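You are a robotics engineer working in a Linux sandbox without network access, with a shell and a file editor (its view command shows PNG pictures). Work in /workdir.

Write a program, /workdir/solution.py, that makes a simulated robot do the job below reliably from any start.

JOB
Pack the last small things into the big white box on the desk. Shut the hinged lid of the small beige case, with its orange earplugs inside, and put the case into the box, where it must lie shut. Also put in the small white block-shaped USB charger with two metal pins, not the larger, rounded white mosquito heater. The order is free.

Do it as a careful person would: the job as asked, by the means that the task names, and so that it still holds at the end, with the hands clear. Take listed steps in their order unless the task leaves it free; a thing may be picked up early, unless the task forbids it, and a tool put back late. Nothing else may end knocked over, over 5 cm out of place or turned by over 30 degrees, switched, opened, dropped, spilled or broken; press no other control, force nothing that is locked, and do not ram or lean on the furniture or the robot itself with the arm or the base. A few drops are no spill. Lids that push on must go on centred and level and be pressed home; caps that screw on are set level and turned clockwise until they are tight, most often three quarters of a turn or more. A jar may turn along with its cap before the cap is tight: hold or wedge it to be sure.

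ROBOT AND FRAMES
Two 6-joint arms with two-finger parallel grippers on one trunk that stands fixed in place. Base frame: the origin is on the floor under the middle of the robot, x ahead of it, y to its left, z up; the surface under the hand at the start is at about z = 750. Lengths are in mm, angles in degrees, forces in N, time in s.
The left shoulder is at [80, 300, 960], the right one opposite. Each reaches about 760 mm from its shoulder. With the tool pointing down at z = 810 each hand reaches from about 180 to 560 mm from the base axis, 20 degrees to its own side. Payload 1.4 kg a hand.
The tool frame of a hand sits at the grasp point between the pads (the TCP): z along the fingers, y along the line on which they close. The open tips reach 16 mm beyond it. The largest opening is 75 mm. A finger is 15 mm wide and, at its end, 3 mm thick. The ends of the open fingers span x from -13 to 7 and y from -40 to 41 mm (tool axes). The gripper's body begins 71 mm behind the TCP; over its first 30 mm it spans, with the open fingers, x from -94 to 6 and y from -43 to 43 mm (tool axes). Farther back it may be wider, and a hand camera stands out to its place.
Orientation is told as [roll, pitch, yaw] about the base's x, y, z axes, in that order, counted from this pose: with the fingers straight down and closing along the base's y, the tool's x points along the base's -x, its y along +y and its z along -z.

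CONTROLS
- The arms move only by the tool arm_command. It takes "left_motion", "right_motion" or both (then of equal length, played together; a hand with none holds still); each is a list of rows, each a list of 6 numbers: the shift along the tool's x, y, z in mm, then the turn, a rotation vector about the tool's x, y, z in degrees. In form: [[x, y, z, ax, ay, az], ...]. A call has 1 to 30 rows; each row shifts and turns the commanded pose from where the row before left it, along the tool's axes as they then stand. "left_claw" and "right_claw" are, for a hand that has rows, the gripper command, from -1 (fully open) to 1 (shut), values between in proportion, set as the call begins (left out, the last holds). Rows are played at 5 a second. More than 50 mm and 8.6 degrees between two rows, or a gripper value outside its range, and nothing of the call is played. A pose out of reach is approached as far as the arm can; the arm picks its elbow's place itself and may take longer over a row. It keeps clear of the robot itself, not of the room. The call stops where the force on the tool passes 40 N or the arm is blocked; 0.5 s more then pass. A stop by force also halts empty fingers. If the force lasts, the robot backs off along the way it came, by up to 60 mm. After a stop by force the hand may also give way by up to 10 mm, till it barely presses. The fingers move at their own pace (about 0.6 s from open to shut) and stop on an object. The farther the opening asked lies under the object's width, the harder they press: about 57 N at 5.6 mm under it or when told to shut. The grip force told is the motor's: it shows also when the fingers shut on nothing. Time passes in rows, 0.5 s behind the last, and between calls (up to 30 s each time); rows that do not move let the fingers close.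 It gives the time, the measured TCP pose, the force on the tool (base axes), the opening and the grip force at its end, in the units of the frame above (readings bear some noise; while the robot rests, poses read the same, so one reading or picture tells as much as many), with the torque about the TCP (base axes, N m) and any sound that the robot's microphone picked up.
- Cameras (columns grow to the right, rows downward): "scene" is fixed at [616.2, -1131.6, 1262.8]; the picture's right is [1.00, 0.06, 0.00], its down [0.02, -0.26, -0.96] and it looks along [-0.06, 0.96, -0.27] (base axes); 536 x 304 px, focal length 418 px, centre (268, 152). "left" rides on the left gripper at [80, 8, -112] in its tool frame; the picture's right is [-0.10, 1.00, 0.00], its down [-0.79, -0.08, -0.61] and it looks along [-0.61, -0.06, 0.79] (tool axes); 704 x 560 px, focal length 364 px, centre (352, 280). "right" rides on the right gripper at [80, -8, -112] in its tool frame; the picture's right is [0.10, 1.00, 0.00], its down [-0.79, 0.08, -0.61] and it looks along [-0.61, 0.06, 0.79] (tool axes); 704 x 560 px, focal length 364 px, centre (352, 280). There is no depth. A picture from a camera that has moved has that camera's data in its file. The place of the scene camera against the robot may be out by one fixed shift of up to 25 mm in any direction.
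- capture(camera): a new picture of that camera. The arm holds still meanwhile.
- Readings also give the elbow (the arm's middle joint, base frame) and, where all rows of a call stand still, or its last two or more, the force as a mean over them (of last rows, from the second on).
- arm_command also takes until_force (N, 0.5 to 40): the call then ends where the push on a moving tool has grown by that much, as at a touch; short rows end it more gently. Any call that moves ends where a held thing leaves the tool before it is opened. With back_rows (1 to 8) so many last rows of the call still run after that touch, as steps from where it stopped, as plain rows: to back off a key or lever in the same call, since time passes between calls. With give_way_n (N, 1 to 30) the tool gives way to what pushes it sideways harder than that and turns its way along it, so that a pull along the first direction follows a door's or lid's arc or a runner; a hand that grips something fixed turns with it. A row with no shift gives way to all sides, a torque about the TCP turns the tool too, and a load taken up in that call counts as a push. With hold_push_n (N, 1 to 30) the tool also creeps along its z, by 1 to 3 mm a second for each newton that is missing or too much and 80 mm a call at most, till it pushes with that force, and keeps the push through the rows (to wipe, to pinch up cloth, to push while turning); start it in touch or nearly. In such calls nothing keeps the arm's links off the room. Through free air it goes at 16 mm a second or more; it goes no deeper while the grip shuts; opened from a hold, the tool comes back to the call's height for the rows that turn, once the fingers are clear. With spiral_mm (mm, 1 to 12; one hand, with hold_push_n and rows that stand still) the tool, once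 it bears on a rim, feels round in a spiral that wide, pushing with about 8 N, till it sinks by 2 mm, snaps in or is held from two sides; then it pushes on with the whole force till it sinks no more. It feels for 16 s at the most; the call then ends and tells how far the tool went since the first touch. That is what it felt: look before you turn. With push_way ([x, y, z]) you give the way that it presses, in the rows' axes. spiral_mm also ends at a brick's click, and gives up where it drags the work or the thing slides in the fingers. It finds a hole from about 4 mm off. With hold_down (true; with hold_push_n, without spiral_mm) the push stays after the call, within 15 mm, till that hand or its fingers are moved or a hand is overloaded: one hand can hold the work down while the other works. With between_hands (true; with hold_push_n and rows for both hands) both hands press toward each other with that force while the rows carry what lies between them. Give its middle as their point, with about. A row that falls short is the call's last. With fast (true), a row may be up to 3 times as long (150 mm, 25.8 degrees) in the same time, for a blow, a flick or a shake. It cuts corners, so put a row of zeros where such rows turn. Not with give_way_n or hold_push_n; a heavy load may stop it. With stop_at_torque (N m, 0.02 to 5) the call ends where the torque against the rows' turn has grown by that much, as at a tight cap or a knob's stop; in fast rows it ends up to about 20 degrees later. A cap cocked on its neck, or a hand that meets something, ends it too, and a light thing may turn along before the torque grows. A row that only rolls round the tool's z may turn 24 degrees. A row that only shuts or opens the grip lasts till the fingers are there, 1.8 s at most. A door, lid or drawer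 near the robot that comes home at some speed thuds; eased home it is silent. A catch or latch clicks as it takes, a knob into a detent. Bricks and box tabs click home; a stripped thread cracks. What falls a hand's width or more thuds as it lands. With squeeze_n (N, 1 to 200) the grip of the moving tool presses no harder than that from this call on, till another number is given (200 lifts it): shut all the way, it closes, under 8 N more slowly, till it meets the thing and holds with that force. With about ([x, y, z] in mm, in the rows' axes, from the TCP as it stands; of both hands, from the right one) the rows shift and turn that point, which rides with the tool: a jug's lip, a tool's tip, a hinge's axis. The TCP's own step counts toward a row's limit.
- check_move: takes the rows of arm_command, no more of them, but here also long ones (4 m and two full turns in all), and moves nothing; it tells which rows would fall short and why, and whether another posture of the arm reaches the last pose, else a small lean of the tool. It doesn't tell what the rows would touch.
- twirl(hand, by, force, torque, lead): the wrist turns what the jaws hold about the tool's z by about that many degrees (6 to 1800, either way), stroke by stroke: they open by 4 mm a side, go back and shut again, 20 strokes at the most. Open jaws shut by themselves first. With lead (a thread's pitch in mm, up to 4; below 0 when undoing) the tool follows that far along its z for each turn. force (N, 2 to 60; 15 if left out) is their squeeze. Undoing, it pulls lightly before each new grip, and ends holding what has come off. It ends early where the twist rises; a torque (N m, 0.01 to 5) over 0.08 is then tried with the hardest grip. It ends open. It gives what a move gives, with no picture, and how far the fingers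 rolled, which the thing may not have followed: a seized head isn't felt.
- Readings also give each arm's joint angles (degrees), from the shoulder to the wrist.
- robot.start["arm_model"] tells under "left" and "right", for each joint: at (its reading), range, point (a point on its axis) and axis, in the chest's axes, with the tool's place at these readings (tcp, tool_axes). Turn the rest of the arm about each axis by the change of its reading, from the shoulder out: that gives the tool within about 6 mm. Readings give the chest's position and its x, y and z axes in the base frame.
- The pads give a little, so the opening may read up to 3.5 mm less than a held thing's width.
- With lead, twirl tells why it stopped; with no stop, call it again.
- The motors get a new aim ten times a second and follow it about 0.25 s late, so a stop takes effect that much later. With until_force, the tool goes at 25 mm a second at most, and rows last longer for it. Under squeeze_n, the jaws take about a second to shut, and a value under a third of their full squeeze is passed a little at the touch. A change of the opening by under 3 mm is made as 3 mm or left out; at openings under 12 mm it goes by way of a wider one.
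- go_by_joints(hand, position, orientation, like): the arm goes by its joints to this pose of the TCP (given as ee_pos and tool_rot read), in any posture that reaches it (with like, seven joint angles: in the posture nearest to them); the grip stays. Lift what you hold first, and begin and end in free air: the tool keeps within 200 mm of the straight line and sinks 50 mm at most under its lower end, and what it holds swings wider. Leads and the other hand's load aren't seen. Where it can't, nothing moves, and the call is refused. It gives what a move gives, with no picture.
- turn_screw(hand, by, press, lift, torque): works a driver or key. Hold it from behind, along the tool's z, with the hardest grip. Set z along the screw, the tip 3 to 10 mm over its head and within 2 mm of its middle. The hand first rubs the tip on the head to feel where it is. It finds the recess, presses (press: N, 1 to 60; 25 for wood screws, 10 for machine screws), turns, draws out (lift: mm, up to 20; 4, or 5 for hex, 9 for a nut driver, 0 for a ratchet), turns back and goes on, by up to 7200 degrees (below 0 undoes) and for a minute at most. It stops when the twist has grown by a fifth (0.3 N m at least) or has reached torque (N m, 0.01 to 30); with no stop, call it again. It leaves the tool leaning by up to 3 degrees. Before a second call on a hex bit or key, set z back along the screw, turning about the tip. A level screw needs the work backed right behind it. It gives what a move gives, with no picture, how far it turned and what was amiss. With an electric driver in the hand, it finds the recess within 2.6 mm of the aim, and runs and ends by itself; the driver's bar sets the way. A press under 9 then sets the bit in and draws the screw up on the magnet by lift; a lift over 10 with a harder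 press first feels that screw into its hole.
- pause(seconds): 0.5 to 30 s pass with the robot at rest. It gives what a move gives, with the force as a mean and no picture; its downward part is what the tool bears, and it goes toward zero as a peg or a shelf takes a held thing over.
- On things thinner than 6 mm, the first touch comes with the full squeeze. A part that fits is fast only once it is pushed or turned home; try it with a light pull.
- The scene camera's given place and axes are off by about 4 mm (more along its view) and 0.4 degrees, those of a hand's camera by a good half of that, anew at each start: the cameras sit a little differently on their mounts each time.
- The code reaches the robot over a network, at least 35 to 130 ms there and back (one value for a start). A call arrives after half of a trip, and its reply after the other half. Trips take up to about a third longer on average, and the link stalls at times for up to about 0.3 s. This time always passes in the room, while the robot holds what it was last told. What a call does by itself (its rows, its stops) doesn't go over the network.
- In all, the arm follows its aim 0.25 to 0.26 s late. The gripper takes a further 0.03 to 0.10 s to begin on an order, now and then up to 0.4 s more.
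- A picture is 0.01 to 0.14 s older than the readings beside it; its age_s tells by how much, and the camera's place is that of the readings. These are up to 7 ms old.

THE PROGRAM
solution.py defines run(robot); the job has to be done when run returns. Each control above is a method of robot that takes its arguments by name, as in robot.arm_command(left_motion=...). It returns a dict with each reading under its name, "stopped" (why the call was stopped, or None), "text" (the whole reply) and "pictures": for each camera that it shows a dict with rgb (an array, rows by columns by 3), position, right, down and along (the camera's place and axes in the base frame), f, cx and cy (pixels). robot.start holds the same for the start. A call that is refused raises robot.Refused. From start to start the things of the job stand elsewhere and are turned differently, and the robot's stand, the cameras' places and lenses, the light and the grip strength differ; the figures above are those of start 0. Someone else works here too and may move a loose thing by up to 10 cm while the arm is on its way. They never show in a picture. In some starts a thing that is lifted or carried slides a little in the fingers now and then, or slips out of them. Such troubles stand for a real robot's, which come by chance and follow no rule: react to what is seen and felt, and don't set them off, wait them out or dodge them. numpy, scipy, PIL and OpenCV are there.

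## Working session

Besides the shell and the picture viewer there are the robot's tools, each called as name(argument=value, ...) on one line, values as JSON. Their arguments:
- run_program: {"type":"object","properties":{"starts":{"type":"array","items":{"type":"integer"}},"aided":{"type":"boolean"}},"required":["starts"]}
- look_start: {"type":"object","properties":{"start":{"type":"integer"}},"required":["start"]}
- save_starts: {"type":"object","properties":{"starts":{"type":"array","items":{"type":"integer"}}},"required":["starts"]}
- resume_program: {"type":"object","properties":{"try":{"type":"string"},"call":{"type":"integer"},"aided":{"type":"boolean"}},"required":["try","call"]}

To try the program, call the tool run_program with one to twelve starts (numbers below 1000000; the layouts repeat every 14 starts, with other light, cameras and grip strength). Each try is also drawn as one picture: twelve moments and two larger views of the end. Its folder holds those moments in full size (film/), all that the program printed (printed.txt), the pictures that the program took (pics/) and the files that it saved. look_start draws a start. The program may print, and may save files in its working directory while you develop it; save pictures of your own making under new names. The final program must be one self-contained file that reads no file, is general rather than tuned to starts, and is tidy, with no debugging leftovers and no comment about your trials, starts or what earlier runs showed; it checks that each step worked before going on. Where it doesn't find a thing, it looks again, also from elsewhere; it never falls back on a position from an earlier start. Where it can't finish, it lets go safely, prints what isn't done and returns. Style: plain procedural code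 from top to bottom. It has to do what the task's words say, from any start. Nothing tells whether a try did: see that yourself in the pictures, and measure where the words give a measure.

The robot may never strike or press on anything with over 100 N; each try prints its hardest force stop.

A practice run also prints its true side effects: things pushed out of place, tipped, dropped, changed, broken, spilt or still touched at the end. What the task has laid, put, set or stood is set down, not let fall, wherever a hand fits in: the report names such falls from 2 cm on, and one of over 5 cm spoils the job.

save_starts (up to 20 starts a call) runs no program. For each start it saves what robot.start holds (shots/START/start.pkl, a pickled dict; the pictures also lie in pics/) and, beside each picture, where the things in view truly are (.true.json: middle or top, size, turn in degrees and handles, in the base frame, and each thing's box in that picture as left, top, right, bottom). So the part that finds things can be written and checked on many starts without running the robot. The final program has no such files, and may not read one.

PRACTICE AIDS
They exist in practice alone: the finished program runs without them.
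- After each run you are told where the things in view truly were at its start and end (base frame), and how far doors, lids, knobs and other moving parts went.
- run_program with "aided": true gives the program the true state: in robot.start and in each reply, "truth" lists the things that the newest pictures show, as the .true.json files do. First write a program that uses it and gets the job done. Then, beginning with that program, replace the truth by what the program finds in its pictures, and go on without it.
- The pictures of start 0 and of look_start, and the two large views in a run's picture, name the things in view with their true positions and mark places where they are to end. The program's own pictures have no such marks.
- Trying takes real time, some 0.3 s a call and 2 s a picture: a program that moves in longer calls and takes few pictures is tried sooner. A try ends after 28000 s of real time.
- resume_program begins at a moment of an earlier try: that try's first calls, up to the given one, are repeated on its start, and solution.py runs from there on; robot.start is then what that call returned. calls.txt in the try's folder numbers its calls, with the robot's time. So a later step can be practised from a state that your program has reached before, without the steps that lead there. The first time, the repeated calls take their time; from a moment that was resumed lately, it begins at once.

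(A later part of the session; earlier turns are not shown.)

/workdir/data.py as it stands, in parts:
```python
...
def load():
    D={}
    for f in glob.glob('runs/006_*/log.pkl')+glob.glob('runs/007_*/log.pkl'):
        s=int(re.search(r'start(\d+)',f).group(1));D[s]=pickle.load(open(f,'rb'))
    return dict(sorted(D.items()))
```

run_program(starts=[1400,1415,1430,1445,1460,1475,1490,1505,1520,1535,1550,1565])

```text
start 1400: the program ran to its end; ended at 217 s after 122 calls; force stops 0; side effects: none; picture: runs/057_start1400/film.png
truly, at the start (base frame, mm): earplug case lid middle [508.0, 0.0, 785.0], turned to 100.0 degrees (shut 0.0, open 115.0); beige earplug case middle [480.0, 0.0, 757.0], turned -90.0 degrees; big white box middle [736.0, -63.0, 812.0], turned -91.0 degrees; white usb charger middle [500.0, -180.0, 763.0], turned -89.0 degrees; orange earplug middle [474.0, 0.0, 759.0], turned 0.0 degrees; orange earplug middle [486.0, 0.0, 759.0], turned -179.0 degrees; thick white supply flex middle [614.0, 562.0, 738.0]; white carton of cotton pads middle [668.0, 72.0, 762.0], turned -91.0 degrees
truly, at the end (base frame, mm): earplug case lid middle [690.0, -109.0, 781.0], turned to -0.0 degrees (shut 0.0, open 115.0); beige earplug case middle [692.0, -107.0, 770.0], turned -88.0 degrees; big white box middle [736.0, -63.0, 812.0], turned -91.0 degrees; orange earplug middle [680.0, -105.0, 771.0], turned -12.0 degrees; orange earplug middle [699.0, -116.0, 771.0], turned -176.0 degrees; thick white supply flex middle [614.0, 562.0, 738.0]; white carton of cotton pads middle [668.0, 72.0, 762.0], turned -91.0 degrees
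truly, parts that move: earplug case lid turns from 0 (shut) to 115 (open) degrees: 100 at the start, -0 to 100 on the way, -0 at the end
The charger and the shut case are in the box.

start 1415: the program ran to its end; ended at 227 s after 124 calls; force stops 0; side effects: none; picture: runs/057_start1415/film.png
truly, at the start (base frame, mm): earplug case lid middle [508.0, 50.0, 785.0], turned to 100.0 degrees (shut 0.0, open 115.0); beige earplug case middle [480.0, 50.0, 757.0], turned -90.0 degrees; big white box middle [736.0, -13.0, 812.0], turned -91.0 degrees; white usb charger middle [500.0, -130.0, 763.0], turned -89.0 degrees; orange earplug middle [474.0, 50.0, 759.0], turned 0.0 degrees; orange earplug middle [486.0, 50.0, 759.0], turned -179.0 degrees; cap of the body lotion tube middle [637.0, -95.0, 767.0], turned -91.0 degrees; white tube of body lotion middle [690.0, -95.0, 760.0], turned -91.0 degrees; broad white shoe cloth carton middle [735.0, -136.0, 762.0], turned -91.0 degrees; thick white supply flex middle [614.0, 612.0, 738.0]
truly, at the end (base frame, mm): earplug case lid middle [692.0, -56.0, 781.0], turned to -0.0 degrees (shut 0.0, open 115.0); beige earplug case middle [693.0, -55.0, 771.0], turned -85.0 degrees; big white box middle [736.0, -13.0, 812.0], turned -91.0 degrees; white usb charger middle [713.0, -121.0, 785.0], turned 116.0 degrees; cap of the body lotion tube middle [637.0, -95.0, 767.0], turned -91.0 degrees; white tube of body lotion middle [690.0, -95.0, 760.0], turned -91.0 degrees; orange earplug middle [689.0, -64.0, 771.0], turned 8.0 degrees; broad white shoe cloth carton middle [735.0, -136.0, 762.0], turned -91.0 degrees; orange earplug middle [682.0, -49.0, 772.0], turned -8.0 degrees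; thick white supply flex middle [614.0, 612.0, 738.0]
truly, parts that move: earplug case lid turns from 0 (shut) to 115 (open) degrees: 100 at the start, -0 to 100 on the way, -0 at the end; red switch of the socket block turns from -12 (shut) to 12 (open) degrees: -12 at the start, -12 to -12 on the way, -12 at the end
The charger and the shut case are in the box.

start 1430: the program ran to its end; ended at 225 s after 127 calls; force stops 0; side effects: none; picture: runs/057_start1430/film.png
truly, at the start (base frame, mm): earplug case lid middle [508.0, 50.0, 785.0], turned to 100.0 degrees (shut 0.0, open 115.0); beige earplug case middle [480.0, 50.0, 757.0], turned -90.0 degrees; big white box middle [736.0, -13.0, 812.0], turned -91.0 degrees; white usb charger middle [500.0, -130.0, 763.0], turned -89.0 degrees; orange earplug middle [474.0, 50.0, 759.0], turned 0.0 degrees; orange earplug middle [486.0, 50.0, 759.0], turned -179.0 degrees; white carton of cotton pads middle [668.0, 122.0, 762.0], turned -91.0 degrees; pale pouch with a shower cap middle [686.0, -49.0, 759.0]; flat white carton of floss middle [733.0, 121.0, 758.0], turned -91.0 degrees; thick white supply flex middle [614.0, 612.0, 738.0]; slim white toothbrush carton middle [739.0, 53.0, 762.0], turned -91.0 degrees; cap of the shampoo tube middle [722.0, 21.0, 767.0], turned -92.0 degrees
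truly, at the end (base frame, mm): earplug case lid middle [686.0, -60.0, 781.0], turned to -0.0 degrees (shut 0.0, open 115.0); beige earplug case middle [686.0, -57.0, 770.0], turned -90.0 degrees; big white box middle [736.0, -13.0, 812.0], turned -91.0 degrees; white carton of cotton pads middle [668.0, 122.0, 762.0], turned -91.0 degrees; orange earplug middle [697.0, -66.0, 770.0], turned -173.0 degrees; orange earplug middle [691.0, -57.0, 772.0], turned 170.0 degrees; flat white carton of floss middle [733.0, 121.0, 758.0], turned -91.0 degrees; pale pouch with a shower cap middle [687.0, -49.0, 760.0]; thick white supply flex middle [614.0, 612.0, 738.0]; slim white toothbrush carton middle [739.0, 53.0, 762.0], turned -91.0 degrees; cap of the shampoo tube middle [722.0, 21.0, 767.0], turned -92.0 degrees
truly, parts that move: earplug case lid turns from 0 (shut) to 115 (open) degrees: 100 at the start, -0 to 100 on the way, -0 at the end
The charger and the shut case are in the box.

start 1445: the program ran to its end; ended at 227 s after 124 calls; force stops 0; side effects: beige earplug case was let fall 2 cm into its place; picture: runs/057_start1445/film.png
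truly, at the start (base frame, mm): earplug case lid middle [508.0, 50.0, 785.0], turned to 100.0 degrees (shut 0.0, open 115.0); beige earplug case middle [480.0, 50.0, 757.0], turned -90.0 degrees; big white box middle [736.0, -13.0, 812.0], turned -91.0 degrees; white usb charger middle [500.0, -130.0, 763.0], turned -89.0 degrees; orange earplug middle [474.0, 50.0, 759.0], turned 0.0 degrees; orange earplug middle [486.0, 50.0, 759.0], turned -179.0 degrees; white carton of cotton pads middle [668.0, 122.0, 762.0], turned -91.0 degrees; flat white carton of floss middle [733.0, 121.0, 758.0], turned -91.0 degrees; pale pouch with a shower cap middle [686.0, -49.0, 759.0]; thick white supply flex middle [614.0, 612.0, 738.0]; slim white toothbrush carton middle [739.0, 53.0, 762.0], turned -91.0 degrees; cap of the shampoo tube middle [722.0, 21.0, 767.0], turned -92.0 degrees
truly, at the end (base frame, mm): earplug case lid middle [702.0, -53.0, 782.0], turned to -0.0 degrees (shut 0.0, open 115.0); beige earplug case middle [704.0, -53.0, 772.0], turned -101.0 degrees; big white box middle [736.0, -13.0, 812.0], turned -91.0 degrees; white carton of cotton pads middle [668.0, 122.0, 762.0], turned -91.0 degrees; orange earplug middle [696.0, -61.0, 772.0], turned -16.0 degrees; flat white carton of floss middle [733.0, 121.0, 758.0], turned -91.0 degrees; thick white supply flex middle [614.0, 612.0, 738.0]; pale pouch with a shower cap middle [687.0, -46.0, 759.0]; orange earplug middle [694.0, -47.0, 772.0], turned 172.0 degrees; slim white toothbrush carton middle [739.0, 53.0, 762.0], turned -91.0 degrees; cap of the shampoo tube middle [722.0, 21.0, 767.0], turned -92.0 degrees
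truly, parts that move: earplug case lid turns from 0 (shut) to 115 (open) degrees: 100 at the start, -0 to 100 on the way, -0 at the end; red switch of the socket block turns from -12 (shut) to 12 (open) degrees: -12 at the start, -12 to -12 on the way, -12 at the end
The charger and the shut case are in the box.

start 1460: the program ran to its end; ended at 236 s after 125 calls; force stops 0; side effects: none; picture: runs/057_start1460/film.png
truly, at the start (base frame, mm): earplug case lid middle [508.0, 50.0, 785.0], turned to 100.0 degrees (shut 0.0, open 115.0); beige earplug case middle [480.0, 50.0, 757.0], turned -90.0 degrees; big white box middle [736.0, -13.0, 812.0], turned -91.0 degrees; white usb charger middle [500.0, -130.0, 763.0], turned -89.0 degrees; orange earplug middle [474.0, 50.0, 759.0], turned 0.0 degrees; orange earplug middle [486.0, 50.0, 759.0], turned -179.0 degrees; white carton of cotton pads middle [668.0, 122.0, 762.0], turned -91.0 degrees; flat white carton of floss middle [733.0, 121.0, 758.0], turned -91.0 degrees; thick white supply flex middle [614.0, 612.0, 738.0]
truly, at the end (base frame, mm): earplug case lid middle [704.0, -60.0, 782.0], turned to -0.0 degrees (shut 0.0, open 115.0); beige earplug case middle [706.0, -57.0, 772.0], turned -88.0 degrees; big white box middle [736.0, -13.0, 812.0], turned -91.0 degrees; white carton of cotton pads middle [668.0, 122.0, 762.0], turned -91.0 degrees; flat white carton of floss middle [733.0, 121.0, 758.0], turned -91.0 degrees; orange earplug middle [702.0, -66.0, 771.0], turned 10.0 degrees; orange earplug middle [695.0, -56.0, 772.0], turned -122.0 degrees; thick white supply flex middle [614.0, 612.0, 738.0]
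truly, parts that move: earplug case lid turns from 0 (shut) to 115 (open) degrees: 100 at the start, -0 to 100 on the way, -0 at the end; red switch of the socket block turns from -12 (shut) to 12 (open) degrees: -12 at the start, -12 to -12 on the way, -12 at the end
The charger and the shut case are in the box.

start 1475: the program ran to its end; ended at 235 s after 124 calls; force stops 0; side effects: none; picture: runs/057_start1475/film.png
truly, at the start (base frame, mm): earplug case lid middle [508.0, 50.0, 785.0], turned to 100.0 degrees (shut 0.0, open 115.0); beige earplug case middle [480.0, 50.0, 757.0], turned -90.0 degrees; big white box middle [736.0, -13.0, 812.0], turned -91.0 degrees; white usb charger middle [500.0, -130.0, 763.0], turned -89.0 degrees; orange earplug middle [474.0, 50.0, 759.0], turned 0.0 degrees; orange earplug middle [486.0, 50.0, 759.0], turned -179.0 degrees; white carton of cotton pads middle [668.0, 122.0, 762.0], turned -91.0 degrees; flat white carton of floss middle [733.0, 121.0, 758.0], turned -91.0 degrees; pale pouch with a shower cap middle [686.0, -49.0, 759.0]; thick white supply flex middle [614.0, 612.0, 738.0]; slim white toothbrush carton middle [739.0, 53.0, 762.0], turned -91.0 degrees; cap of the shampoo tube middle [722.0, 21.0, 767.0], turned -92.0 degrees
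truly, at the end (base frame, mm): earplug case lid middle [705.0, -61.0, 781.0], turned to -0.0 degrees (shut 0.0, open 115.0); beige earplug case middle [706.0, -58.0, 771.0], turned -90.0 degrees; big white box middle [736.0, -13.0, 812.0], turned -91.0 degrees; white carton of cotton pads middle [668.0, 122.0, 762.0], turned -91.0 degrees; orange earplug middle [695.0, -67.0, 769.0], turned -20.0 degrees; flat white carton of floss middle [733.0, 121.0, 758.0], turned -91.0 degrees; orange earplug middle [704.0, -67.0, 770.0], turned 72.0 degrees; pale pouch with a shower cap middle [687.0, -48.0, 759.0]; thick white supply flex middle [614.0, 612.0, 738.0]; slim white toothbrush carton middle [739.0, 53.0, 762.0], turned -91.0 degrees; cap of the shampoo tube middle [722.0, 21.0, 767.0], turned -92.0 degrees
truly, parts that move: earplug case lid turns from 0 (shut) to 115 (open) degrees: 100 at the start, -0 to 100 on the way, -0 at the end; red switch of the socket block turns from -12 (shut) to 12 (open) degrees: -12 at the start, -12 to -12 on the way, -12 at the end
The charger and the shut case are in the box.

start 1490: the program ran to its end; ended at 238 s after 127 calls; force stops 0; side effects: none; picture: runs/057_start1490/film.png
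truly, at the start (base frame, mm): earplug case lid middle [508.0, 50.0, 785.0], turned to 100.0 degrees (shut 0.0, open 115.0); beige earplug case middle [480.0, 50.0, 757.0], turned -90.0 degrees; big white box middle [736.0, -13.0, 812.0], turned -91.0 degrees; white usb charger middle [500.0, -130.0, 763.0], turned -89.0 degrees; orange earplug middle [474.0, 50.0, 759.0], turned 0.0 degrees; orange earplug middle [486.0, 50.0, 759.0], turned -179.0 degrees; cap of the body lotion tube middle [637.0, -95.0, 767.0], turned -91.0 degrees; white tube of body lotion middle [690.0, -95.0, 760.0], turned -91.0 degrees; broad white shoe cloth carton middle [735.0, -136.0, 762.0], turned -91.0 degrees; pale pouch with a shower cap middle [686.0, -49.0, 759.0]; thick white supply flex middle [614.0, 612.0, 738.0]
truly, at the end (base frame, mm): earplug case lid middle [703.0, -58.0, 782.0], turned to -0.0 degrees (shut 0.0, open 115.0); beige earplug case middle [705.0, -56.0, 771.0], turned -85.0 degrees; big white box middle [736.0, -13.0, 812.0], turned -91.0 degrees; white usb charger middle [717.0, -122.0, 785.0], turned 116.0 degrees; cap of the body lotion tube middle [637.0, -95.0, 767.0], turned -91.0 degrees; white tube of body lotion middle [690.0, -95.0, 760.0], turned -91.0 degrees; broad white shoe cloth carton middle [735.0, -136.0, 762.0], turned -91.0 degrees; orange earplug middle [700.0, -65.0, 771.0], turned 6.0 degrees; orange earplug middle [693.0, -53.0, 773.0], turned -13.0 degrees; pale pouch with a shower cap middle [687.0, -49.0, 759.0]; thick white supply flex middle [614.0, 612.0, 738.0]
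truly, parts that move: earplug case lid turns from 0 (shut) to 115 (open) degrees: 100 at the start, -0 to 100 on the way, -0 at the end; red switch of the socket block turns from -12 (shut) to 12 (open) degrees: -12 at the start, -12 to -12 on the way, -12 at the end
The charger and the shut case are in the box.

start 1505: the program ran to its end; ended at 230 s after 120 calls; force stops 0; side effects: none; picture: runs/057_start1505/film.png
truly, at the start (base frame, mm): earplug case lid middle [508.0, 50.0, 785.0], turned to 100.0 degrees (shut 0.0, open 115.0); beige earplug case middle [480.0, 50.0, 757.0], turned -90.0 degrees; big white box middle [736.0, -13.0, 812.0], turned -91.0 degrees; white usb charger middle [500.0, -130.0, 763.0], turned -89.0 degrees; orange earplug middle [474.0, 50.0, 759.0], turned 0.0 degrees; orange earplug middle [486.0, 50.0, 759.0], turned -179.0 degrees; white carton of cotton pads middle [668.0, 122.0, 762.0], turned -91.0 degrees; flat white carton of floss middle [733.0, 121.0, 758.0], turned -91.0 degrees; thick white supply flex middle [614.0, 612.0, 738.0]; slim white toothbrush carton middle [739.0, 53.0, 762.0], turned -91.0 degrees; cap of the shampoo tube middle [722.0, 21.0, 767.0], turned -92.0 degrees
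truly, at the end (base frame, mm): earplug case lid middle [700.0, -60.0, 782.0], turned to -0.0 degrees (shut 0.0, open 115.0); beige earplug case middle [702.0, -57.0, 772.0], turned -87.0 degrees; big white box middle [736.0, -13.0, 812.0], turned -91.0 degrees; white carton of cotton pads middle [668.0, 122.0, 762.0], turned -91.0 degrees; orange earplug middle [691.0, -63.0, 770.0], turned -16.0 degrees; orange earplug middle [699.0, -66.0, 771.0], turned 65.0 degrees; flat white carton of floss middle [733.0, 121.0, 758.0], turned -91.0 degrees; thick white supply flex middle [614.0, 612.0, 738.0]; slim white toothbrush carton middle [739.0, 53.0, 762.0], turned -91.0 degrees; cap of the shampoo tube middle [722.0, 21.0, 767.0], turned -92.0 degrees
truly, parts that move: earplug case lid turns from 0 (shut) to 115 (open) degrees: 100 at the start, -0 to 100 on the way, -0 at the end; red switch of the socket block turns from -12 (shut) to 12 (open) degrees: -12 at the start, -12 to -12 on the way, -12 at the end
The charger and the shut case are in the box.

start 1520: the program ran to its end; ended at 246 s after 123 calls; force stops 0; side effects: none; picture: runs/057_start1520/film.png
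truly, at the start (base frame, mm): earplug case lid middle [508.0, 50.0, 785.0], turned to 100.0 degrees (shut 0.0, open 115.0); beige earplug case middle [480.0, 50.0, 757.0], turned -90.0 degrees; big white box middle [736.0, -13.0, 812.0], turned -91.0 degrees; white usb charger middle [500.0, -130.0, 763.0], turned -89.0 degrees; orange earplug middle [474.0, 50.0, 759.0], turned 0.0 degrees; orange earplug middle [486.0, 50.0, 759.0], turned -179.0 degrees; cap of the body lotion tube middle [637.0, -95.0, 767.0], turned -91.0 degrees; white tube of body lotion middle [690.0, -95.0, 760.0], turned -91.0 degrees; broad white shoe cloth carton middle [735.0, -136.0, 762.0], turned -91.0 degrees; pale pouch with a shower cap middle [686.0, -49.0, 759.0]; thick white supply flex middle [614.0, 612.0, 738.0]
truly, at the end (base frame, mm): earplug case lid middle [692.0, -58.0, 781.0], turned to -0.0 degrees (shut 0.0, open 115.0); beige earplug case middle [693.0, -56.0, 771.0], turned -84.0 degrees; big white box middle [736.0, -13.0, 812.0], turned -91.0 degrees; white usb charger middle [723.0, -124.0, 785.0], turned 121.0 degrees; cap of the body lotion tube middle [637.0, -95.0, 767.0], turned -91.0 degrees; white tube of body lotion middle [690.0, -95.0, 760.0], turned -91.0 degrees; orange earplug middle [682.0, -57.0, 771.0], turned -7.0 degrees; orange earplug middle [691.0, -65.0, 771.0], turned 27.0 degrees; broad white shoe cloth carton middle [735.0, -136.0, 762.0], turned -91.0 degrees; pale pouch with a shower cap middle [685.0, -50.0, 759.0]; thick white supply flex middle [614.0, 612.0, 738.0]
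truly, parts that move: earplug case lid turns from 0 (shut) to 115 (open) degrees: 100 at the start, -0 to 100 on the way, -0 at the end; red switch of the socket block turns from -12 (shut) to 12 (open) degrees: -12 at the start, -12 to -12 on the way, -12 at the end
The charger and the shut case are in the box.

start 1535: the program ran to its end; ended at 232 s after 124 calls; force stops 0; side effects: none; picture: runs/057_start1535/film.png
truly, at the start (base frame, mm): earplug case lid middle [508.0, 50.0, 785.0], turned to 100.0 degrees (shut 0.0, open 115.0); beige earplug case middle [480.0, 50.0, 757.0], turned -90.0 degrees; big white box middle [736.0, -13.0, 812.0], turned -91.0 degrees; white usb charger middle [500.0, -130.0, 763.0], turned -89.0 degrees; orange earplug middle [474.0, 50.0, 759.0], turned 0.0 degrees; orange earplug middle [486.0, 50.0, 759.0], turned -179.0 degrees; white carton of cotton pads middle [668.0, 122.0, 762.0], turned -91.0 degrees; flat white carton of floss middle [733.0, 121.0, 758.0], turned -91.0 degrees; thick white supply flex middle [614.0, 612.0, 738.0]; slim white toothbrush carton middle [739.0, 53.0, 762.0], turned -91.0 degrees; cap of the shampoo tube middle [722.0, 21.0, 767.0], turned -92.0 degrees
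truly, at the end (base frame, mm): earplug case lid middle [691.0, -60.0, 780.0], turned to -0.0 degrees (shut 0.0, open 115.0); beige earplug case middle [692.0, -58.0, 770.0], turned -90.0 degrees; big white box middle [736.0, -13.0, 812.0], turned -91.0 degrees; white carton of cotton pads middle [668.0, 122.0, 762.0], turned -91.0 degrees; orange earplug middle [681.0, -66.0, 769.0], turned -6.0 degrees; orange earplug middle [690.0, -67.0, 769.0], turned 28.0 degrees; flat white carton of floss middle [733.0, 121.0, 758.0], turned -91.0 degrees; thick white supply flex middle [614.0, 612.0, 738.0]; slim white toothbrush carton middle [739.0, 53.0, 762.0], turned -91.0 degrees; cap of the shampoo tube middle [722.0, 21.0, 767.0], turned -92.0 degrees
truly, parts that move: earplug case lid turns from 0 (shut) to 115 (open) degrees: 100 at the start, -0 to 100 on the way, -0 at the end; red switch of the socket block turns from -12 (shut) to 12 (open) degrees: -12 at the start, -12 to -12 on the way, -12 at the end
The charger and the shut case are in the box.

start 1550: the program ran to its end; ended at 233 s after 126 calls; force stops 0; side effects: none; picture: runs/057_start1550/film.png
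truly, at the start (base frame, mm): earplug case lid middle [508.0, 50.0, 785.0], turned to 100.0 degrees (shut 0.0, open 115.0); beige earplug case middle [480.0, 50.0, 757.0], turned -90.0 degrees; big white box middle [736.0, -13.0, 812.0], turned -91.0 degrees; white usb charger middle [500.0, -130.0, 763.0], turned -89.0 degrees; orange earplug middle [474.0, 50.0, 759.0], turned 0.0 degrees; orange earplug middle [486.0, 50.0, 759.0], turned -179.0 degrees; white carton of cotton pads middle [668.0, 122.0, 762.0], turned -91.0 degrees; flat white carton of floss middle [733.0, 121.0, 758.0], turned -91.0 degrees; thick white supply flex middle [614.0, 612.0, 738.0]; slim white toothbrush carton middle [739.0, 53.0, 762.0], turned -91.0 degrees; cap of the shampoo tube middle [722.0, 21.0, 767.0], turned -92.0 degrees
truly, at the end (base frame, mm): earplug case lid middle [696.0, -59.0, 782.0], turned to -0.0 degrees (shut 0.0, open 115.0); beige earplug case middle [698.0, -56.0, 772.0], turned -84.0 degrees; big white box middle [736.0, -13.0, 812.0], turned -91.0 degrees; white carton of cotton pads middle [668.0, 122.0, 762.0], turned -91.0 degrees; orange earplug middle [688.0, -66.0, 770.0], turned -12.0 degrees; orange earplug middle [696.0, -65.0, 771.0], turned 67.0 degrees; flat white carton of floss middle [733.0, 121.0, 758.0], turned -91.0 degrees; thick white supply flex middle [614.0, 612.0, 738.0]; slim white toothbrush carton middle [739.0, 53.0, 762.0], turned -91.0 degrees; cap of the shampoo tube middle [722.0, 21.0, 767.0], turned -92.0 degrees
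truly, parts that move: earplug case lid turns from 0 (shut) to 115 (open) degrees: 100 at the start, -0 to 100 on the way, -0 at the end
The charger and the shut case are in the box.

start 1565: the program ran to its end; ended at 238 s after 128 calls; force stops 0; side effects: none; picture: runs/057_start1565/film.png
truly, at the start (base frame, mm): earplug case lid middle [508.0, 50.0, 785.0], turned to 100.0 degrees (shut 0.0, open 115.0); beige earplug case middle [480.0, 50.0, 757.0], turned -90.0 degrees; big white box middle [736.0, -13.0, 812.0], turned -91.0 degrees; white usb charger middle [500.0, -130.0, 763.0], turned -89.0 degrees; orange earplug middle [474.0, 50.0, 759.0], turned 0.0 degrees; orange earplug middle [486.0, 50.0, 759.0], turned -179.0 degrees; white carton of cotton pads middle [668.0, 122.0, 762.0], turned -91.0 degrees; pale pouch with a shower cap middle [686.0, -49.0, 759.0]; flat white carton of floss middle [733.0, 121.0, 758.0], turned -91.0 degrees; thick white supply flex middle [614.0, 612.0, 738.0]; slim white toothbrush carton middle [739.0, 53.0, 762.0], turned -91.0 degrees; cap of the shampoo tube middle [722.0, 21.0, 767.0], turned -92.0 degrees
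truly, at the end (base frame, mm): earplug case lid middle [692.0, -52.0, 782.0], turned to -0.0 degrees (shut 0.0, open 115.0); beige earplug case middle [694.0, -52.0, 772.0], turned -110.0 degrees; big white box middle [732.0, -15.0, 812.0], turned -92.0 degrees; white carton of cotton pads middle [666.0, 121.0, 762.0], turned -92.0 degrees; orange earplug middle [688.0, -59.0, 773.0], turned -1.0 degrees; orange earplug middle [684.0, -49.0, 772.0], turned -55.0 degrees; pale pouch with a shower cap middle [683.0, -49.0, 759.0]; flat white carton of floss middle [731.0, 119.0, 758.0], turned -92.0 degrees; thick white supply flex middle [614.0, 612.0, 738.0]; slim white toothbrush carton middle [736.0, 50.0, 762.0], turned -92.0 degrees; cap of the shampoo tube middle [718.0, 19.0, 767.0], turned -93.0 degrees
truly, parts that move: earplug case lid turns from 0 (shut) to 115 (open) degrees: 100 at the start, -0 to 100 on the way, -0 at the end
The charger and the shut case are in the box.
```

```bash
cd /workdir && python3 pk.py runs/057_* && cat pk.py && ls runs/057_start1565 && cat runs/057_start1565/printed.txt | head
```

```text
import sys,glob,cv2,numpy as np
ims=[]
for d in sys.argv[1:]:
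    f=sorted(glob.glob(d+'/pics/*_right.png'))[-1]
    im=cv2.imread(f)[:330,130:620];im=np.uint8(np.clip(im*(200/np.percentile(im,97)),0,255))
    ims.append(cv2.putText(cv2.resize(im,None,fx=.75,fy=.75,interpolation=cv2.INTER_AREA),d.split('_')[1],(3,16),0,.5,(0,255,255)))
while len(ims)%4: ims.append(ims[0]*0)
cv2.imwrite('m.png',np.concatenate([np.concatenate(ims[i:i+4],1) for i in range(0,len(ims),4)],0))
calls.txt
film
film.png
pics
printed.txt
solution.py
The charger and the shut case are in the box.
```

View /workdir/m.png

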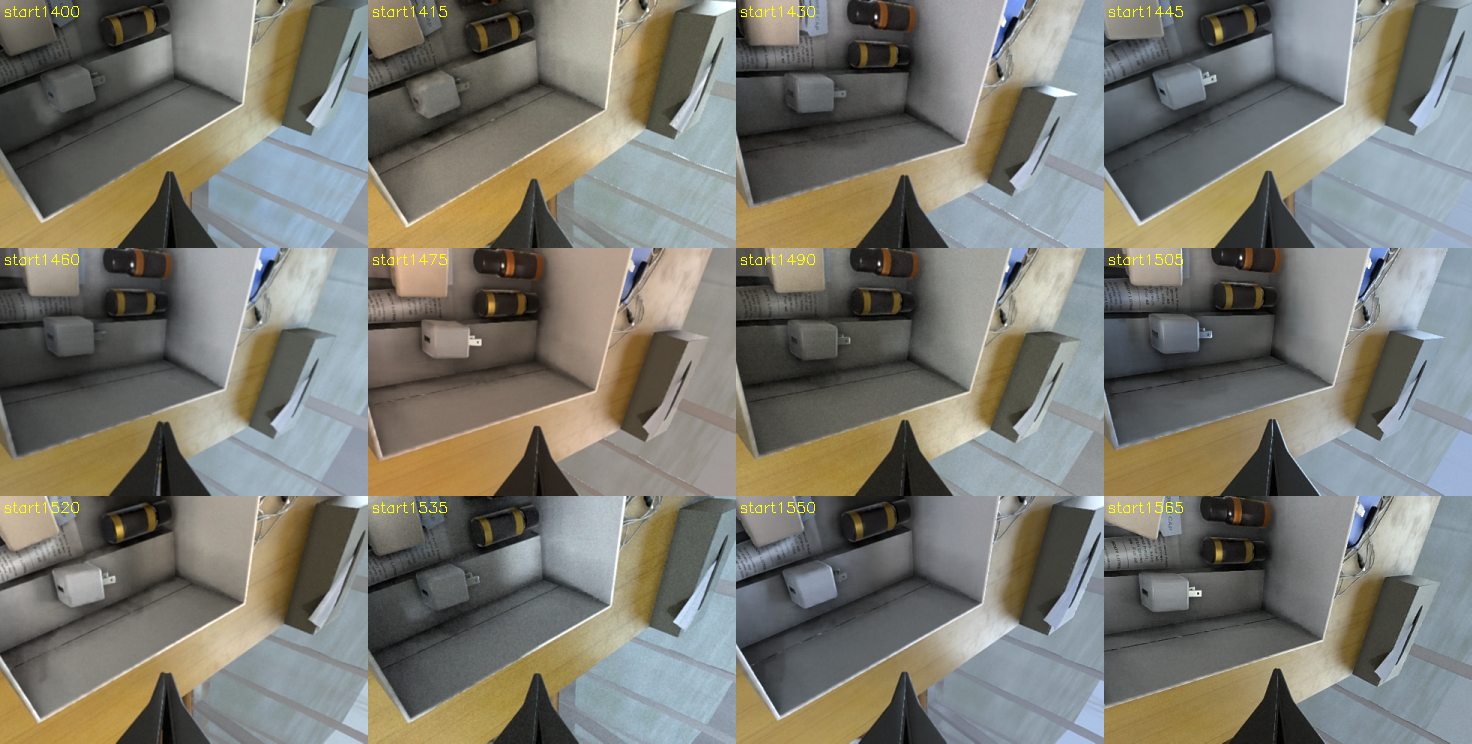

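```bash
cd /workdir && ls shots | head -60 | tr '\n' ' '; python3 - <<'E'
import glob,json,os
for d in sorted(glob.glob('shots/*'),key=lambda s:int(os.path.basename(s))):
    out={}
    for f in glob.glob(d+'/**/*.true.json',recursive=True):
        j=json.load(open(f))
        it=j if isinstance(j,list) else j.get('things',j)
        if isinstance(it,dict): it=[dict(v,name=k) for k,v in it.items()]
        for t in it:
            n=t.get('name')
            if n in('beige earplug case','big white box','white usb charger'): out[n]=t.get('middle')
    print(os.path.basename(d),int(os.path.basename(d))%14,out)
E
```

```text
0 1 10 11 12 13 14 15 16 17 18 19 2 3 4 5 6 7 8 9 0 0 {'beige earplug case': None, 'big white box': None, 'white usb charger': None}
1 1 {'beige earplug case': None, 'big white box': None, 'white usb charger': None}
2 2 {'beige earplug case': None, 'big white box': None, 'white usb charger': None}
3 3 {'beige earplug case': None, 'big white box': None, 'white usb charger': None}
4 4 {'beige earplug case': None, 'big white box': None, 'white usb charger': None}
5 5 {'beige earplug case': None, 'big white box': None, 'white usb charger': None}
6 6 {'beige earplug case': None, 'big white box': None, 'white usb charger': None}
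7 7 {'beige earplug case': None, 'big white box': None, 'white usb charger': None}
8 8 {'beige earplug case': None, 'big white box': None, 'white usb charger': None}
9 9 {'beige earplug case': None, 'big white box': None, 'white usb charger': None}
10 10 {'beige earplug case': None, 'big white box': None, 'white usb charger': None}
11 11 {'beige earplug case': None, 'big white box': None, 'white usb charger': None}
12 12 {'beige earplug case': None, 'big white box': None, 'white usb charger': None}
13 13 {'beige earplug case': None, 'big white box': None, 'white usb charger': None}
14 0 {'beige earplug case': None, 'big white box': None, 'white usb charger': None}
15 1 {'beige earplug case': None, 'big white box': None, 'white usb charger': None}
16 2 {'beige earplug case': None, 'big white box': None, 'white usb charger': None}
17 3 {'beige earplug case': None, 'big white box': None, 'white usb charger': None}
18 4 {'beige earplug case': None, 'big white box': None, 'white usb charger': None}
19 5 {'beige earplug case': None, 'big white box': None, 'white usb charger': None}
```

```bash
cd /workdir && cat src/p1_geometry.py src/p2_box.py
```

```text
"""Shut the earplug case and pack it and the USB charger into the white box.

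The arm's readings are off by some degrees, so the box, whose size is known, serves as a
calibration target: every picture that shows its edges refines a model of where the hand
really is. Things are found by fitting their outlines, and moves are checked against a
sphere model of the hand before they are made. Lengths are in mm, angles in degrees.
"""
import cv2
import numpy as np
from scipy.optimize import least_squares, minimize
from scipy.spatial.transform import Rotation

DESK = 750.0
UP = np.array([0.0, 0.0, 1.0])
BOX = np.array([228.0, 303.0, 125.0])
WALL = 3.0
CONTENTS = 20.0  # about how high the things in the box lie
HIGHEST_RELEASE = DESK + CONTENTS + 40
TRAY = (41.5, 53.5, 15.0)  # the lower half of the case
LID = (41.5, 53.5, 5.5)
HINGE = np.array([21.0, 0.0, 15.0])
BLOCK = (36.0, 28.0, 26.0)  # the charger without its pins
PIN_LENGTH = 16.0
SHUT = 7.0  # the lid's angle up to which it looks shut
LANES = {"case": 113.0, "charger": 42.0}  # how far from the box's side wall each is set down
AHEAD = 10.0  # how far beyond its middle the case is gripped

JOINTS = [0, 1, 3, 4, 5, 6]
# Expected size of each calibration term: the joints' offsets, gains and bends, the
# camera's shift and turn on its mount, and the height and tilt of the stand.
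CAL_SPREAD = np.r_[0.01, 3, 3, 4, 3, 4, 0.4, 1, 1, 1, 0.5, 0.3, 0.1, 0.5, 0.5, 0.4, 0.2, 0.1,
                   1.3, 1.3, 1.3, 0.2, 0.2, 0.2, 10, 1.2, 1.2]


# ---------------------------------------------------------------- geometry and kinematics

def turn(axis, degrees):
    """Rotation matrices about one unit axis."""
    a = np.radians(np.asarray(degrees, float))[..., None, None]
    x, y, z = axis
    k = np.array([[0, -z, y], [z, 0, -x], [-y, x, 0]])
    return np.eye(3) + np.sin(a) * k + (1 - np.cos(a)) * (k @ k)


def rotation(vector):
    return Rotation.from_rotvec(np.radians(vector)).as_matrix()


def rotation_vector(matrix):
    return np.degrees(Rotation.from_matrix(matrix).as_rotvec())


def flip(matrix):
    return np.swapaxes(matrix, -1, -2)


def apply(matrix, vector):
    return (matrix @ np.asarray(vector)[..., None])[..., 0]


def wrap(angle, period=360.0):
    return (angle + period / 2) % period - period / 2


def tool_axes(heading, lean, roll=0.0):
    """Tool axes with the fingers leaning from straight down toward the heading."""
    return turn(UP, heading) @ turn((0, 1, 0), -np.asarray(lean)) @ turn((1, 0, 0), roll) @ np.diag([-1.0, 1, -1])


def on_desk(place):
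    """Origin and axes of something that stands on the desk at (x, y, yaw)."""
    place = np.asarray(place, float)
    return place[..., :3] * [1, 1, 0] + DESK * UP, turn(UP, place[..., 2])


def new_arm(robot, hand):
    """All that is known of one arm: its joints, its calibration, what it has seen and what it holds."""
    model = robot.start["arm_model"][hand]
    side = 1 if hand == "left" else -1
    chest = np.array(robot.start["chest position"])
    axes = np.array(model["axis"])[JOINTS]
    arm = {"robot": robot, "hand": hand, "side": side, "reply": robot.start,
           "at": np.array(model["at"])[JOINTS], "range": np.array(model["range"], float)[JOINTS],
           "points": np.array(model["point"])[JOINTS] + chest,
           "axes": axes / np.linalg.norm(axes, axis=1)[:, None],
           "tcp": np.array(model["tcp"]) + chest,
           "tool": Rotation.from_matrix(np.array(model["tool_axes"]).T).as_matrix(),
           "middle": np.array([-20.0 * side, 45, 60, 45, 90, 0]),
           "cal": np.zeros(len(CAL_SPREAD)), "views": [], "boxes": [], "things": {}, "load": None,
           "cost": 0.0, "wood": -0.4, "clicked": False, "slides": 0, "astray": False}
    arm["range"] += [2, -2]
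    arm["range"][2, 0] = 28  # the elbow is never stretched straight
    arm["home"] = arm["goal"] = arm["aim"] = joints(arm)
    arm["slack"] = arm["offset"] = np.zeros(6)
    return arm


def joints(arm):
    return np.array(arm["reply"][arm["hand"] + "_joint angles"])[JOINTS]


def grip_width(arm):
    return arm["reply"][arm["hand"] + "_grip_width"]


def chain(arm, q):
    """The tool's pose as the robot reads it at joint angles q, and each joint's point and axis."""
    R = np.broadcast_to(np.eye(3), q.shape[:-1] + (3, 3))
    t = np.zeros(q.shape[:-1] + (3,))
    points, axes = [], []
    for i, (point, axis) in enumerate(zip(arm["points"], arm["axes"])):
        points.append(R @ point + t)
        axes.append(R @ axis)
        R = R @ turn(axis, q[..., i] - arm["at"][i])
        t = points[-1] - R @ point
    return R @ arm["tcp"] + t, R @ arm["tool"], np.stack(points, -2), np.stack(axes, -2)


def true_chain(arm, q, cal):
    """The same as chain, but where the arm really is according to a calibration."""
    u = (q - arm["middle"]) / 45
    p, R, points, axes = chain(arm, q + cal[:6] + cal[6:12] * u + cal[12:18] * u * u)
    tilt = rotation([cal[25], cal[26], 0])
    pivot = np.array([500, 0, DESK])
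    shift = pivot - tilt @ pivot + cal[24] * UP
    return p @ tilt.T + shift, tilt @ R, points @ tilt.T + shift, axes @ tilt.T


def hand_pose(arm):
    """Where the tool really is now."""
    return true_chain(arm, joints(arm), arm["cal"])[:2]


def joint_step(arm, q, p, R, damping, spare_elbow=False):
    """How far the tool at q is from the poses (p, R), and the change of the joints that leads there.

    A nearly straight elbow can be spared, since moving it sets the whole arm swaying.
    """
    p_now, R_now, points, axes = true_chain(arm, q, arm["cal"])
    twist = rotation_vector((R @ flip(R_now)).reshape(-1, 3, 3)).reshape(p_now.shape)
    error = np.concatenate([p - p_now, 120 * np.radians(twist)], -1)
    J = np.concatenate([np.cross(axes, p_now[..., None, :] - points), 120 * axes], -1)
    if spare_elbow:
        J[2] *= np.clip((q[2] - 35) / 15, 0, 1)
    step = np.linalg.solve(J @ flip(J) + damping ** 2 * np.eye(6), J @ error[..., None])[..., 0]
    return np.abs(error).max(-1), np.degrees(step)


def solve(arm, p, R, seed=None):
    """Joint angles that really bring the tool to the poses (p, R), and whether they do."""
    q = np.zeros(np.broadcast_shapes(np.shape(p)[:-1], np.shape(R)[:-2]) + (6,))
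    q += arm["middle"] if seed is None else seed
    for _ in range(40):
        miss, step = joint_step(arm, q, p, R, 2)
        if miss.max() < 0.05:
            break
        step *= np.minimum(1, 20 / (np.abs(step).max(-1, keepdims=True) + 1e-9))
        q = np.clip(q + step, *arm["range"].T)
    return q, miss < 0.5


# ---------------------------------------------------------------- pictures

def project(view, camera, points):
    eye, axes = camera
    local = (points - eye) @ axes.T
    return local[..., :2] / np.maximum(local[..., 2:], 5) * view["f"] + view["centre"]


def sample(image, pixels):
    """An image's values between its pixels; zero outside it."""
    grid = np.clip(pixels, -9, 2000).astype(np.float32).reshape(len(pixels), -1, 2)
    values = cv2.remap(image, grid, None, cv2.INTER_LINEAR, borderMode=cv2.BORDER_CONSTANT)
    return values.reshape(pixels.shape[:-1] + image.shape[2:])


def cover(view, camera, bodies, grow):
    """Mask of the pixels that these convex bodies take up."""
    mask = np.zeros(view["blue"].shape, np.uint8)
    for points in bodies:
        pixels = np.clip(project(view, camera, np.array(points, float)), -5000, 5000)
        cv2.fillConvexPoly(mask, cv2.convexHull(np.int32(np.rint(pixels))), 1)
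    return cv2.dilate(mask, np.ones((2 * grow + 1, 2 * grow + 1), np.uint8)) > 0


def make_view(arm, picture):
    """Colour maps of a hand camera's picture, its place on the hand, and what the hand hides."""
    p, R = chain(arm, joints(arm))[:2]
    axes = Rotation.from_matrix([picture["right"], picture["down"], picture["along"]]).as_matrix()
    rgb = cv2.GaussianBlur(picture["rgb"].astype(np.float32), (0, 0), 0.8) + 3
    view = {"q": joints(arm), "f": picture["f"], "centre": np.array([picture["cx"], picture["cy"]]) - 0.5,
            "mount": (R.T @ (picture["position"] - p), axes @ R), "rgb": rgb,
            "blue": np.log(rgb[..., 2] / rgb[..., 1]),
            "light": np.log(cv2.GaussianBlur(picture["rgb"].mean(2, np.float32), (0, 0), 0.6) + 8)}
    finger = [(3, -1, 15), (3, 4, 15), (-8, -1, 15), (-8, 4, 15), (8, -1, -64), (8, 27, -64), (6, 20, -50),
              (-80, -1, -60), (-80, 27, -60)]
    bodies = [[(x, y, z) for x in (9, -90) for y in (-45, 45) for z in (-64, -100)]]
    bodies += [[(x, s * (grip_width(arm) / 2 + y), z) for x, y, z in finger] for s in (-1, 1)]
    if arm["load"] is not None:
        bodies.append(arm["load"])
    hidden = cover(view, view["mount"], bodies, 5)
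    hidden[:3] = hidden[-3:] = hidden[:, :3] = hidden[:, -3:] = True
    view["free"] = np.float32(~hidden)
    lit = ~hidden & (rgb[..., 1] > 30)
    if lit.any():
        arm["wood"] = min(arm["wood"], np.percentile(view["blue"][lit], 15))
    view["wood"] = arm["wood"]
    return view


def cameras(arm, q, mount, cal):
    """Place and axes (rows: right, down, along) of the hand's camera at joint angles q."""
    p, R = true_chain(arm, q, cal)[:2]
    return p + apply(R, cal[18:21] + mount[0]), mount[1] @ flip(R @ rotation(cal[21:24]))


def camera_of(arm, view):
    return cameras(arm, view["q"], view["mount"], arm["cal"])


def seen_from(camera, place):
    """The camera in the frame of something that stands on the desk."""
    origin, axes = on_desk(place)
    return apply(flip(axes), camera[0] - origin), camera[1] @ axes


# ---------------------------------------------------------------- the box and the calibration

CORNERS = np.array([[-1, -1, 0], [1, -1, 0], [1, 1, 0], [-1, 1, 0]], float)


def to_box(arm, points):
    origin, axes = on_desk(arm["boxes"][-1])
    return (points - origin) @ axes


def box_edges(eye):
    """The edges in view: the bright rim, and the steps from wood to white round the walls."""
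    top = BOX[2] * UP
    foot, rim = CORNERS * BOX / 2, CORNERS * (BOX - WALL) / 2 + top
    seen = [(eye - foot[i]) @ (CORNERS[i] + CORNERS[(i + 1) % 4]) > 5 for i in range(4)]
    edges = []
    for i in range(4):
        j = (i + 1) % 4
        if eye[2] > BOX[2] + 15 or seen[i]:
            edges.append((rim[i], rim[j], True))
        if seen[i]:
            edges.append((foot[j], foot[i], False))
        if seen[i] and not seen[i - 1]:
            edges.append((foot[i], foot[i] + top, False))
        if seen[i] and not seen[j]:
            edges.append((foot[j] + top, foot[j], False))
    return edges


def trace_box(view, camera, reach):
    """Finds the box's edges within reach pixels of where the camera expects them.

    Gives rows of (point on the box, normal and offset of its line in the picture, weight),
    the summed weight of the edges found, and the most that this sum could be.
    """
    marks, score, possible = [], 0.0, 0.0
    offsets = np.linspace(-reach, reach, 41)
    first, last = np.mgrid[:41, :41]
    for a, b, is_rim in box_edges(camera[0]):
        points = a + np.linspace(0.04, 0.96, 60)[:, None] * (b - a)
        pixels, depth = project(view, camera, points), (points - camera[0]) @ camera[1][2]
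        shown = (sample(view["free"], pixels) > 0.99) & (depth > 20)
        points, pixels, depth = points[shown], pixels[shown], depth[shown]
        length = np.linalg.norm(pixels[-1] - pixels[0]) if len(pixels) >= 8 else 0
        if length < 25:
            continue
        along = (pixels[-1] - pixels[0]) / length
        normal = np.array([-along[1], along[0]])
        share = (pixels - pixels[0]) @ along / length
        grid = pixels[:, None] + offsets[:, None] * normal
        if is_rim:
            aside = (1.5 + 0.56 * WALL * view["f"] / depth)[:, None, None] * normal
            beside = np.maximum(sample(view["light"], grid + aside), sample(view["light"], grid - aside))
            response = (sample(view["light"], grid) - beside) / 0.25
        else:
            response = (sample(view["blue"], grid + 1.5 * normal) - sample(view["blue"], grid - 1.5 * normal)) / 0.5
        response = np.sqrt(np.clip(response, 0, 1) * sample(view["free"], grid))
        line = np.rint(first[..., None] * (1 - share) + last[..., None] * share).astype(int)
        votes = response[np.arange(len(share)), line].mean(-1) - 0.02 * np.abs(first - last) * reach / length
        i, j = np.unravel_index(votes.argmax(), votes.shape)
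        size = min(1, np.sqrt(len(share) / 30 * length / 120))
        possible += size
        if votes[i, j] < 0.4:
            continue
        peak = np.maximum(votes - 0.9 * votes[i, j], 0) * (np.abs(first - i) + np.abs(last - j) < 14)
        for end, index in ((0, first), (-1, last)):
            offset = (peak * offsets[index]).sum() / peak.sum()
            marks.append(np.r_[points[end], normal, pixels[end] @ normal + offset, votes[i, j] * size])
        score += votes[i, j] * size
    return np.array(marks).reshape(-1, 7), score, possible


def mark_errors(pixels, marks):
    return ((pixels * marks[:, 3:5]).sum(1) - marks[:, 5]) * marks[:, 6]


def follow_box(view, camera, box, reaches=(30, 15, 6, 3)):
    """Nudges the camera till the outline of a box near this place lies on the picture's edges."""
    eye, axes = seen_from(camera, box)
    nudge = np.zeros(6)

    def nudged(x):
        return eye + x[:3], rotation(x[3:]) @ axes

    for reach in reaches:
        marks, score, possible = trace_box(view, nudged(nudge), reach)
        if not len(marks):
            break
        nudge = least_squares(lambda x: np.r_[2 * mark_errors(project(view, nudged(x), marks[:, :3]), marks),
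                                              x / [20, 20, 20, 5, 5, 5]], nudge, loss="soft_l1", max_nfev=30).x
    miss = mark_errors(project(view, nudged(nudge), marks[:, :3]), marks)
    score -= 0.05 * np.minimum(miss ** 2, 4).sum() + 0.1 * (nudge[2] / 20) ** 2
    return {"box": np.array(box, float), "marks": marks, "score": score, "possible": possible}


def search_box(view, camera):
    """Tries the box everywhere on the desk, and traces it where its walls, foot and rim fit best."""
    def near(mask):
        distance = cv2.distanceTransform(np.uint8(~mask), cv2.DIST_L2, 3)
        return np.exp(-distance / 10) * view["free"]

    window = np.ones((7, 7), np.uint8)
    lit = (view["light"] > np.log(35)) & (view["free"] > 0)
    white = (view["blue"] > view["wood"] + 0.35) & lit
    steps = near(white & (cv2.morphologyEx(view["blue"], cv2.MORPH_GRADIENT, window) > 0.3))
    ridges = near(white & (cv2.morphologyEx(view["light"], cv2.MORPH_TOPHAT, window) > 0.12))
    white = cv2.GaussianBlur((2 * np.float32(white) - 1) * view["free"], (0, 0), 3)
    places = np.mgrid[520:960:20, -360:361:20, -90:90:7.5].reshape(3, -1).T
    eyes, axes = seen_from(camera, places)

    def mean_at(image, points):
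        local = (points - eyes[:, None]) @ flip(axes)
        return sample(image, local[..., :2] / np.maximum(local[..., 2:], 5) * view["f"] + view["centre"]).mean(1)

    merit = np.zeros(len(places))
    for a, b in zip(CORNERS, np.roll(CORNERS, -1, 0)):
        foot = np.linspace(a, b, 10) * BOX / 2
        facing = (eyes - foot[0]) @ (a + b) > 5
        merit += 0.5 * mean_at(white, foot + 60 * UP) + mean_at(ridges, foot + BOX[2] * UP)
        merit += facing * (mean_at(steps, foot) - np.maximum(mean_at(white, foot + 12 * (a + b)), -0.5) - 0.5)
    fits = []
    for _ in range(12):
        place = places[merit.argmax()]
        fits.append(follow_box(view, camera, place, (40, 30, 15, 6, 3)))
        merit[(np.abs(places[:, :2] - place[:2]).max(1) < 35) & (np.abs(wrap(places[:, 2] - place[2], 180)) < 12)] = -9
    return max(fits, key=lambda fit: fit["score"])


def calibrate(arm, views, boxes):
    """The calibration and the box's places (one for each time it was moved) that best explain the views."""
    marks = np.concatenate([view["marks"] for view in views])
    owner = np.concatenate([[k] * len(view["marks"]) for k, view in enumerate(views)])
    q, stand = np.array([view["q"] for view in views]), [view["stand"] for view in views]
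    mounts = [np.array([view["mount"][k] for view in views]) for k in (0, 1)]
    boxes, count = np.array(boxes), len(CAL_SPREAD)

    def errors(x):
        places = x[count:].reshape(-1, 3)
        eyes, axes = seen_from(cameras(arm, q, mounts, x[:count] * CAL_SPREAD), places[stand])
        local = apply(axes[owner], marks[:, :3] - eyes[owner])
        pixels = local[:, :2] / np.maximum(local[:, 2:], 5) * views[0]["f"] + views[0]["centre"]
        miss = mark_errors(pixels, marks)
        return np.r_[miss / (1 + miss ** 2 / 4) ** 0.25, x[:count], (places - boxes).ravel() / 100]

    fit = least_squares(errors, np.r_[arm["cal"] / CAL_SPREAD, boxes.ravel()], max_nfev=30, x_scale="jac")
    return fit.x[:count] * CAL_SPREAD, list(fit.x[count:].reshape(-1, 3)), fit.cost


def learn(arm, view):
    """Refines the calibration by the box's edges in a view, and notices if the box was moved."""
    camera = camera_of(arm, view)
    fit = {"score": 0, "possible": 9}
    if arm["boxes"]:
        fit = follow_box(view, camera, arm["boxes"][-1], (30, 15, 6, 3) if len(arm["views"]) < 5 else (15, 6, 3))
    if fit["possible"] > 3 and fit["score"] < 0.7 * fit["possible"]:
        other = search_box(view, camera)
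        if other["score"] > max(2.8, fit["score"] + 0.8):
            fit = other
    log("  box %.1f of %.1f" % (fit["score"], fit["possible"]))  #D
    if fit["score"] < 1.5:
        return False
    entry = {key: view[key] for key in ("q", "mount", "f", "centre")}
    entry["marks"] = fit["marks"]
    options = []
    if arm["boxes"]:
        if abs(wrap(fit["box"][2] - arm["boxes"][-1][2])) > 90:
            entry["marks"] = fit["marks"] * [-1, -1, 1, 1, 1, 1, 1]
            fit["box"][2] = wrap(fit["box"][2] + 180)
        options.append((arm["views"], arm["boxes"]))
    if fit["score"] > 2.8:
        options.append((arm["views"], arm["boxes"] + [fit["box"]]) if len(arm["views"]) > 3 else ([], [fit["box"]]))
    for views, boxes in options:
        entry["stand"] = len(boxes) - 1
        cal, boxes, cost = calibrate(arm, views + [entry], boxes)
        log("  cost %.1f -> %.1f" % (arm["cost"], cost), np.round(boxes[-1], 1), len(boxes), len(views))  #D
        if cost < arm["cost"] + 25:
            arm.update(cal=cal, boxes=boxes, cost=cost, views=views + [entry])
            return True
    return False
```

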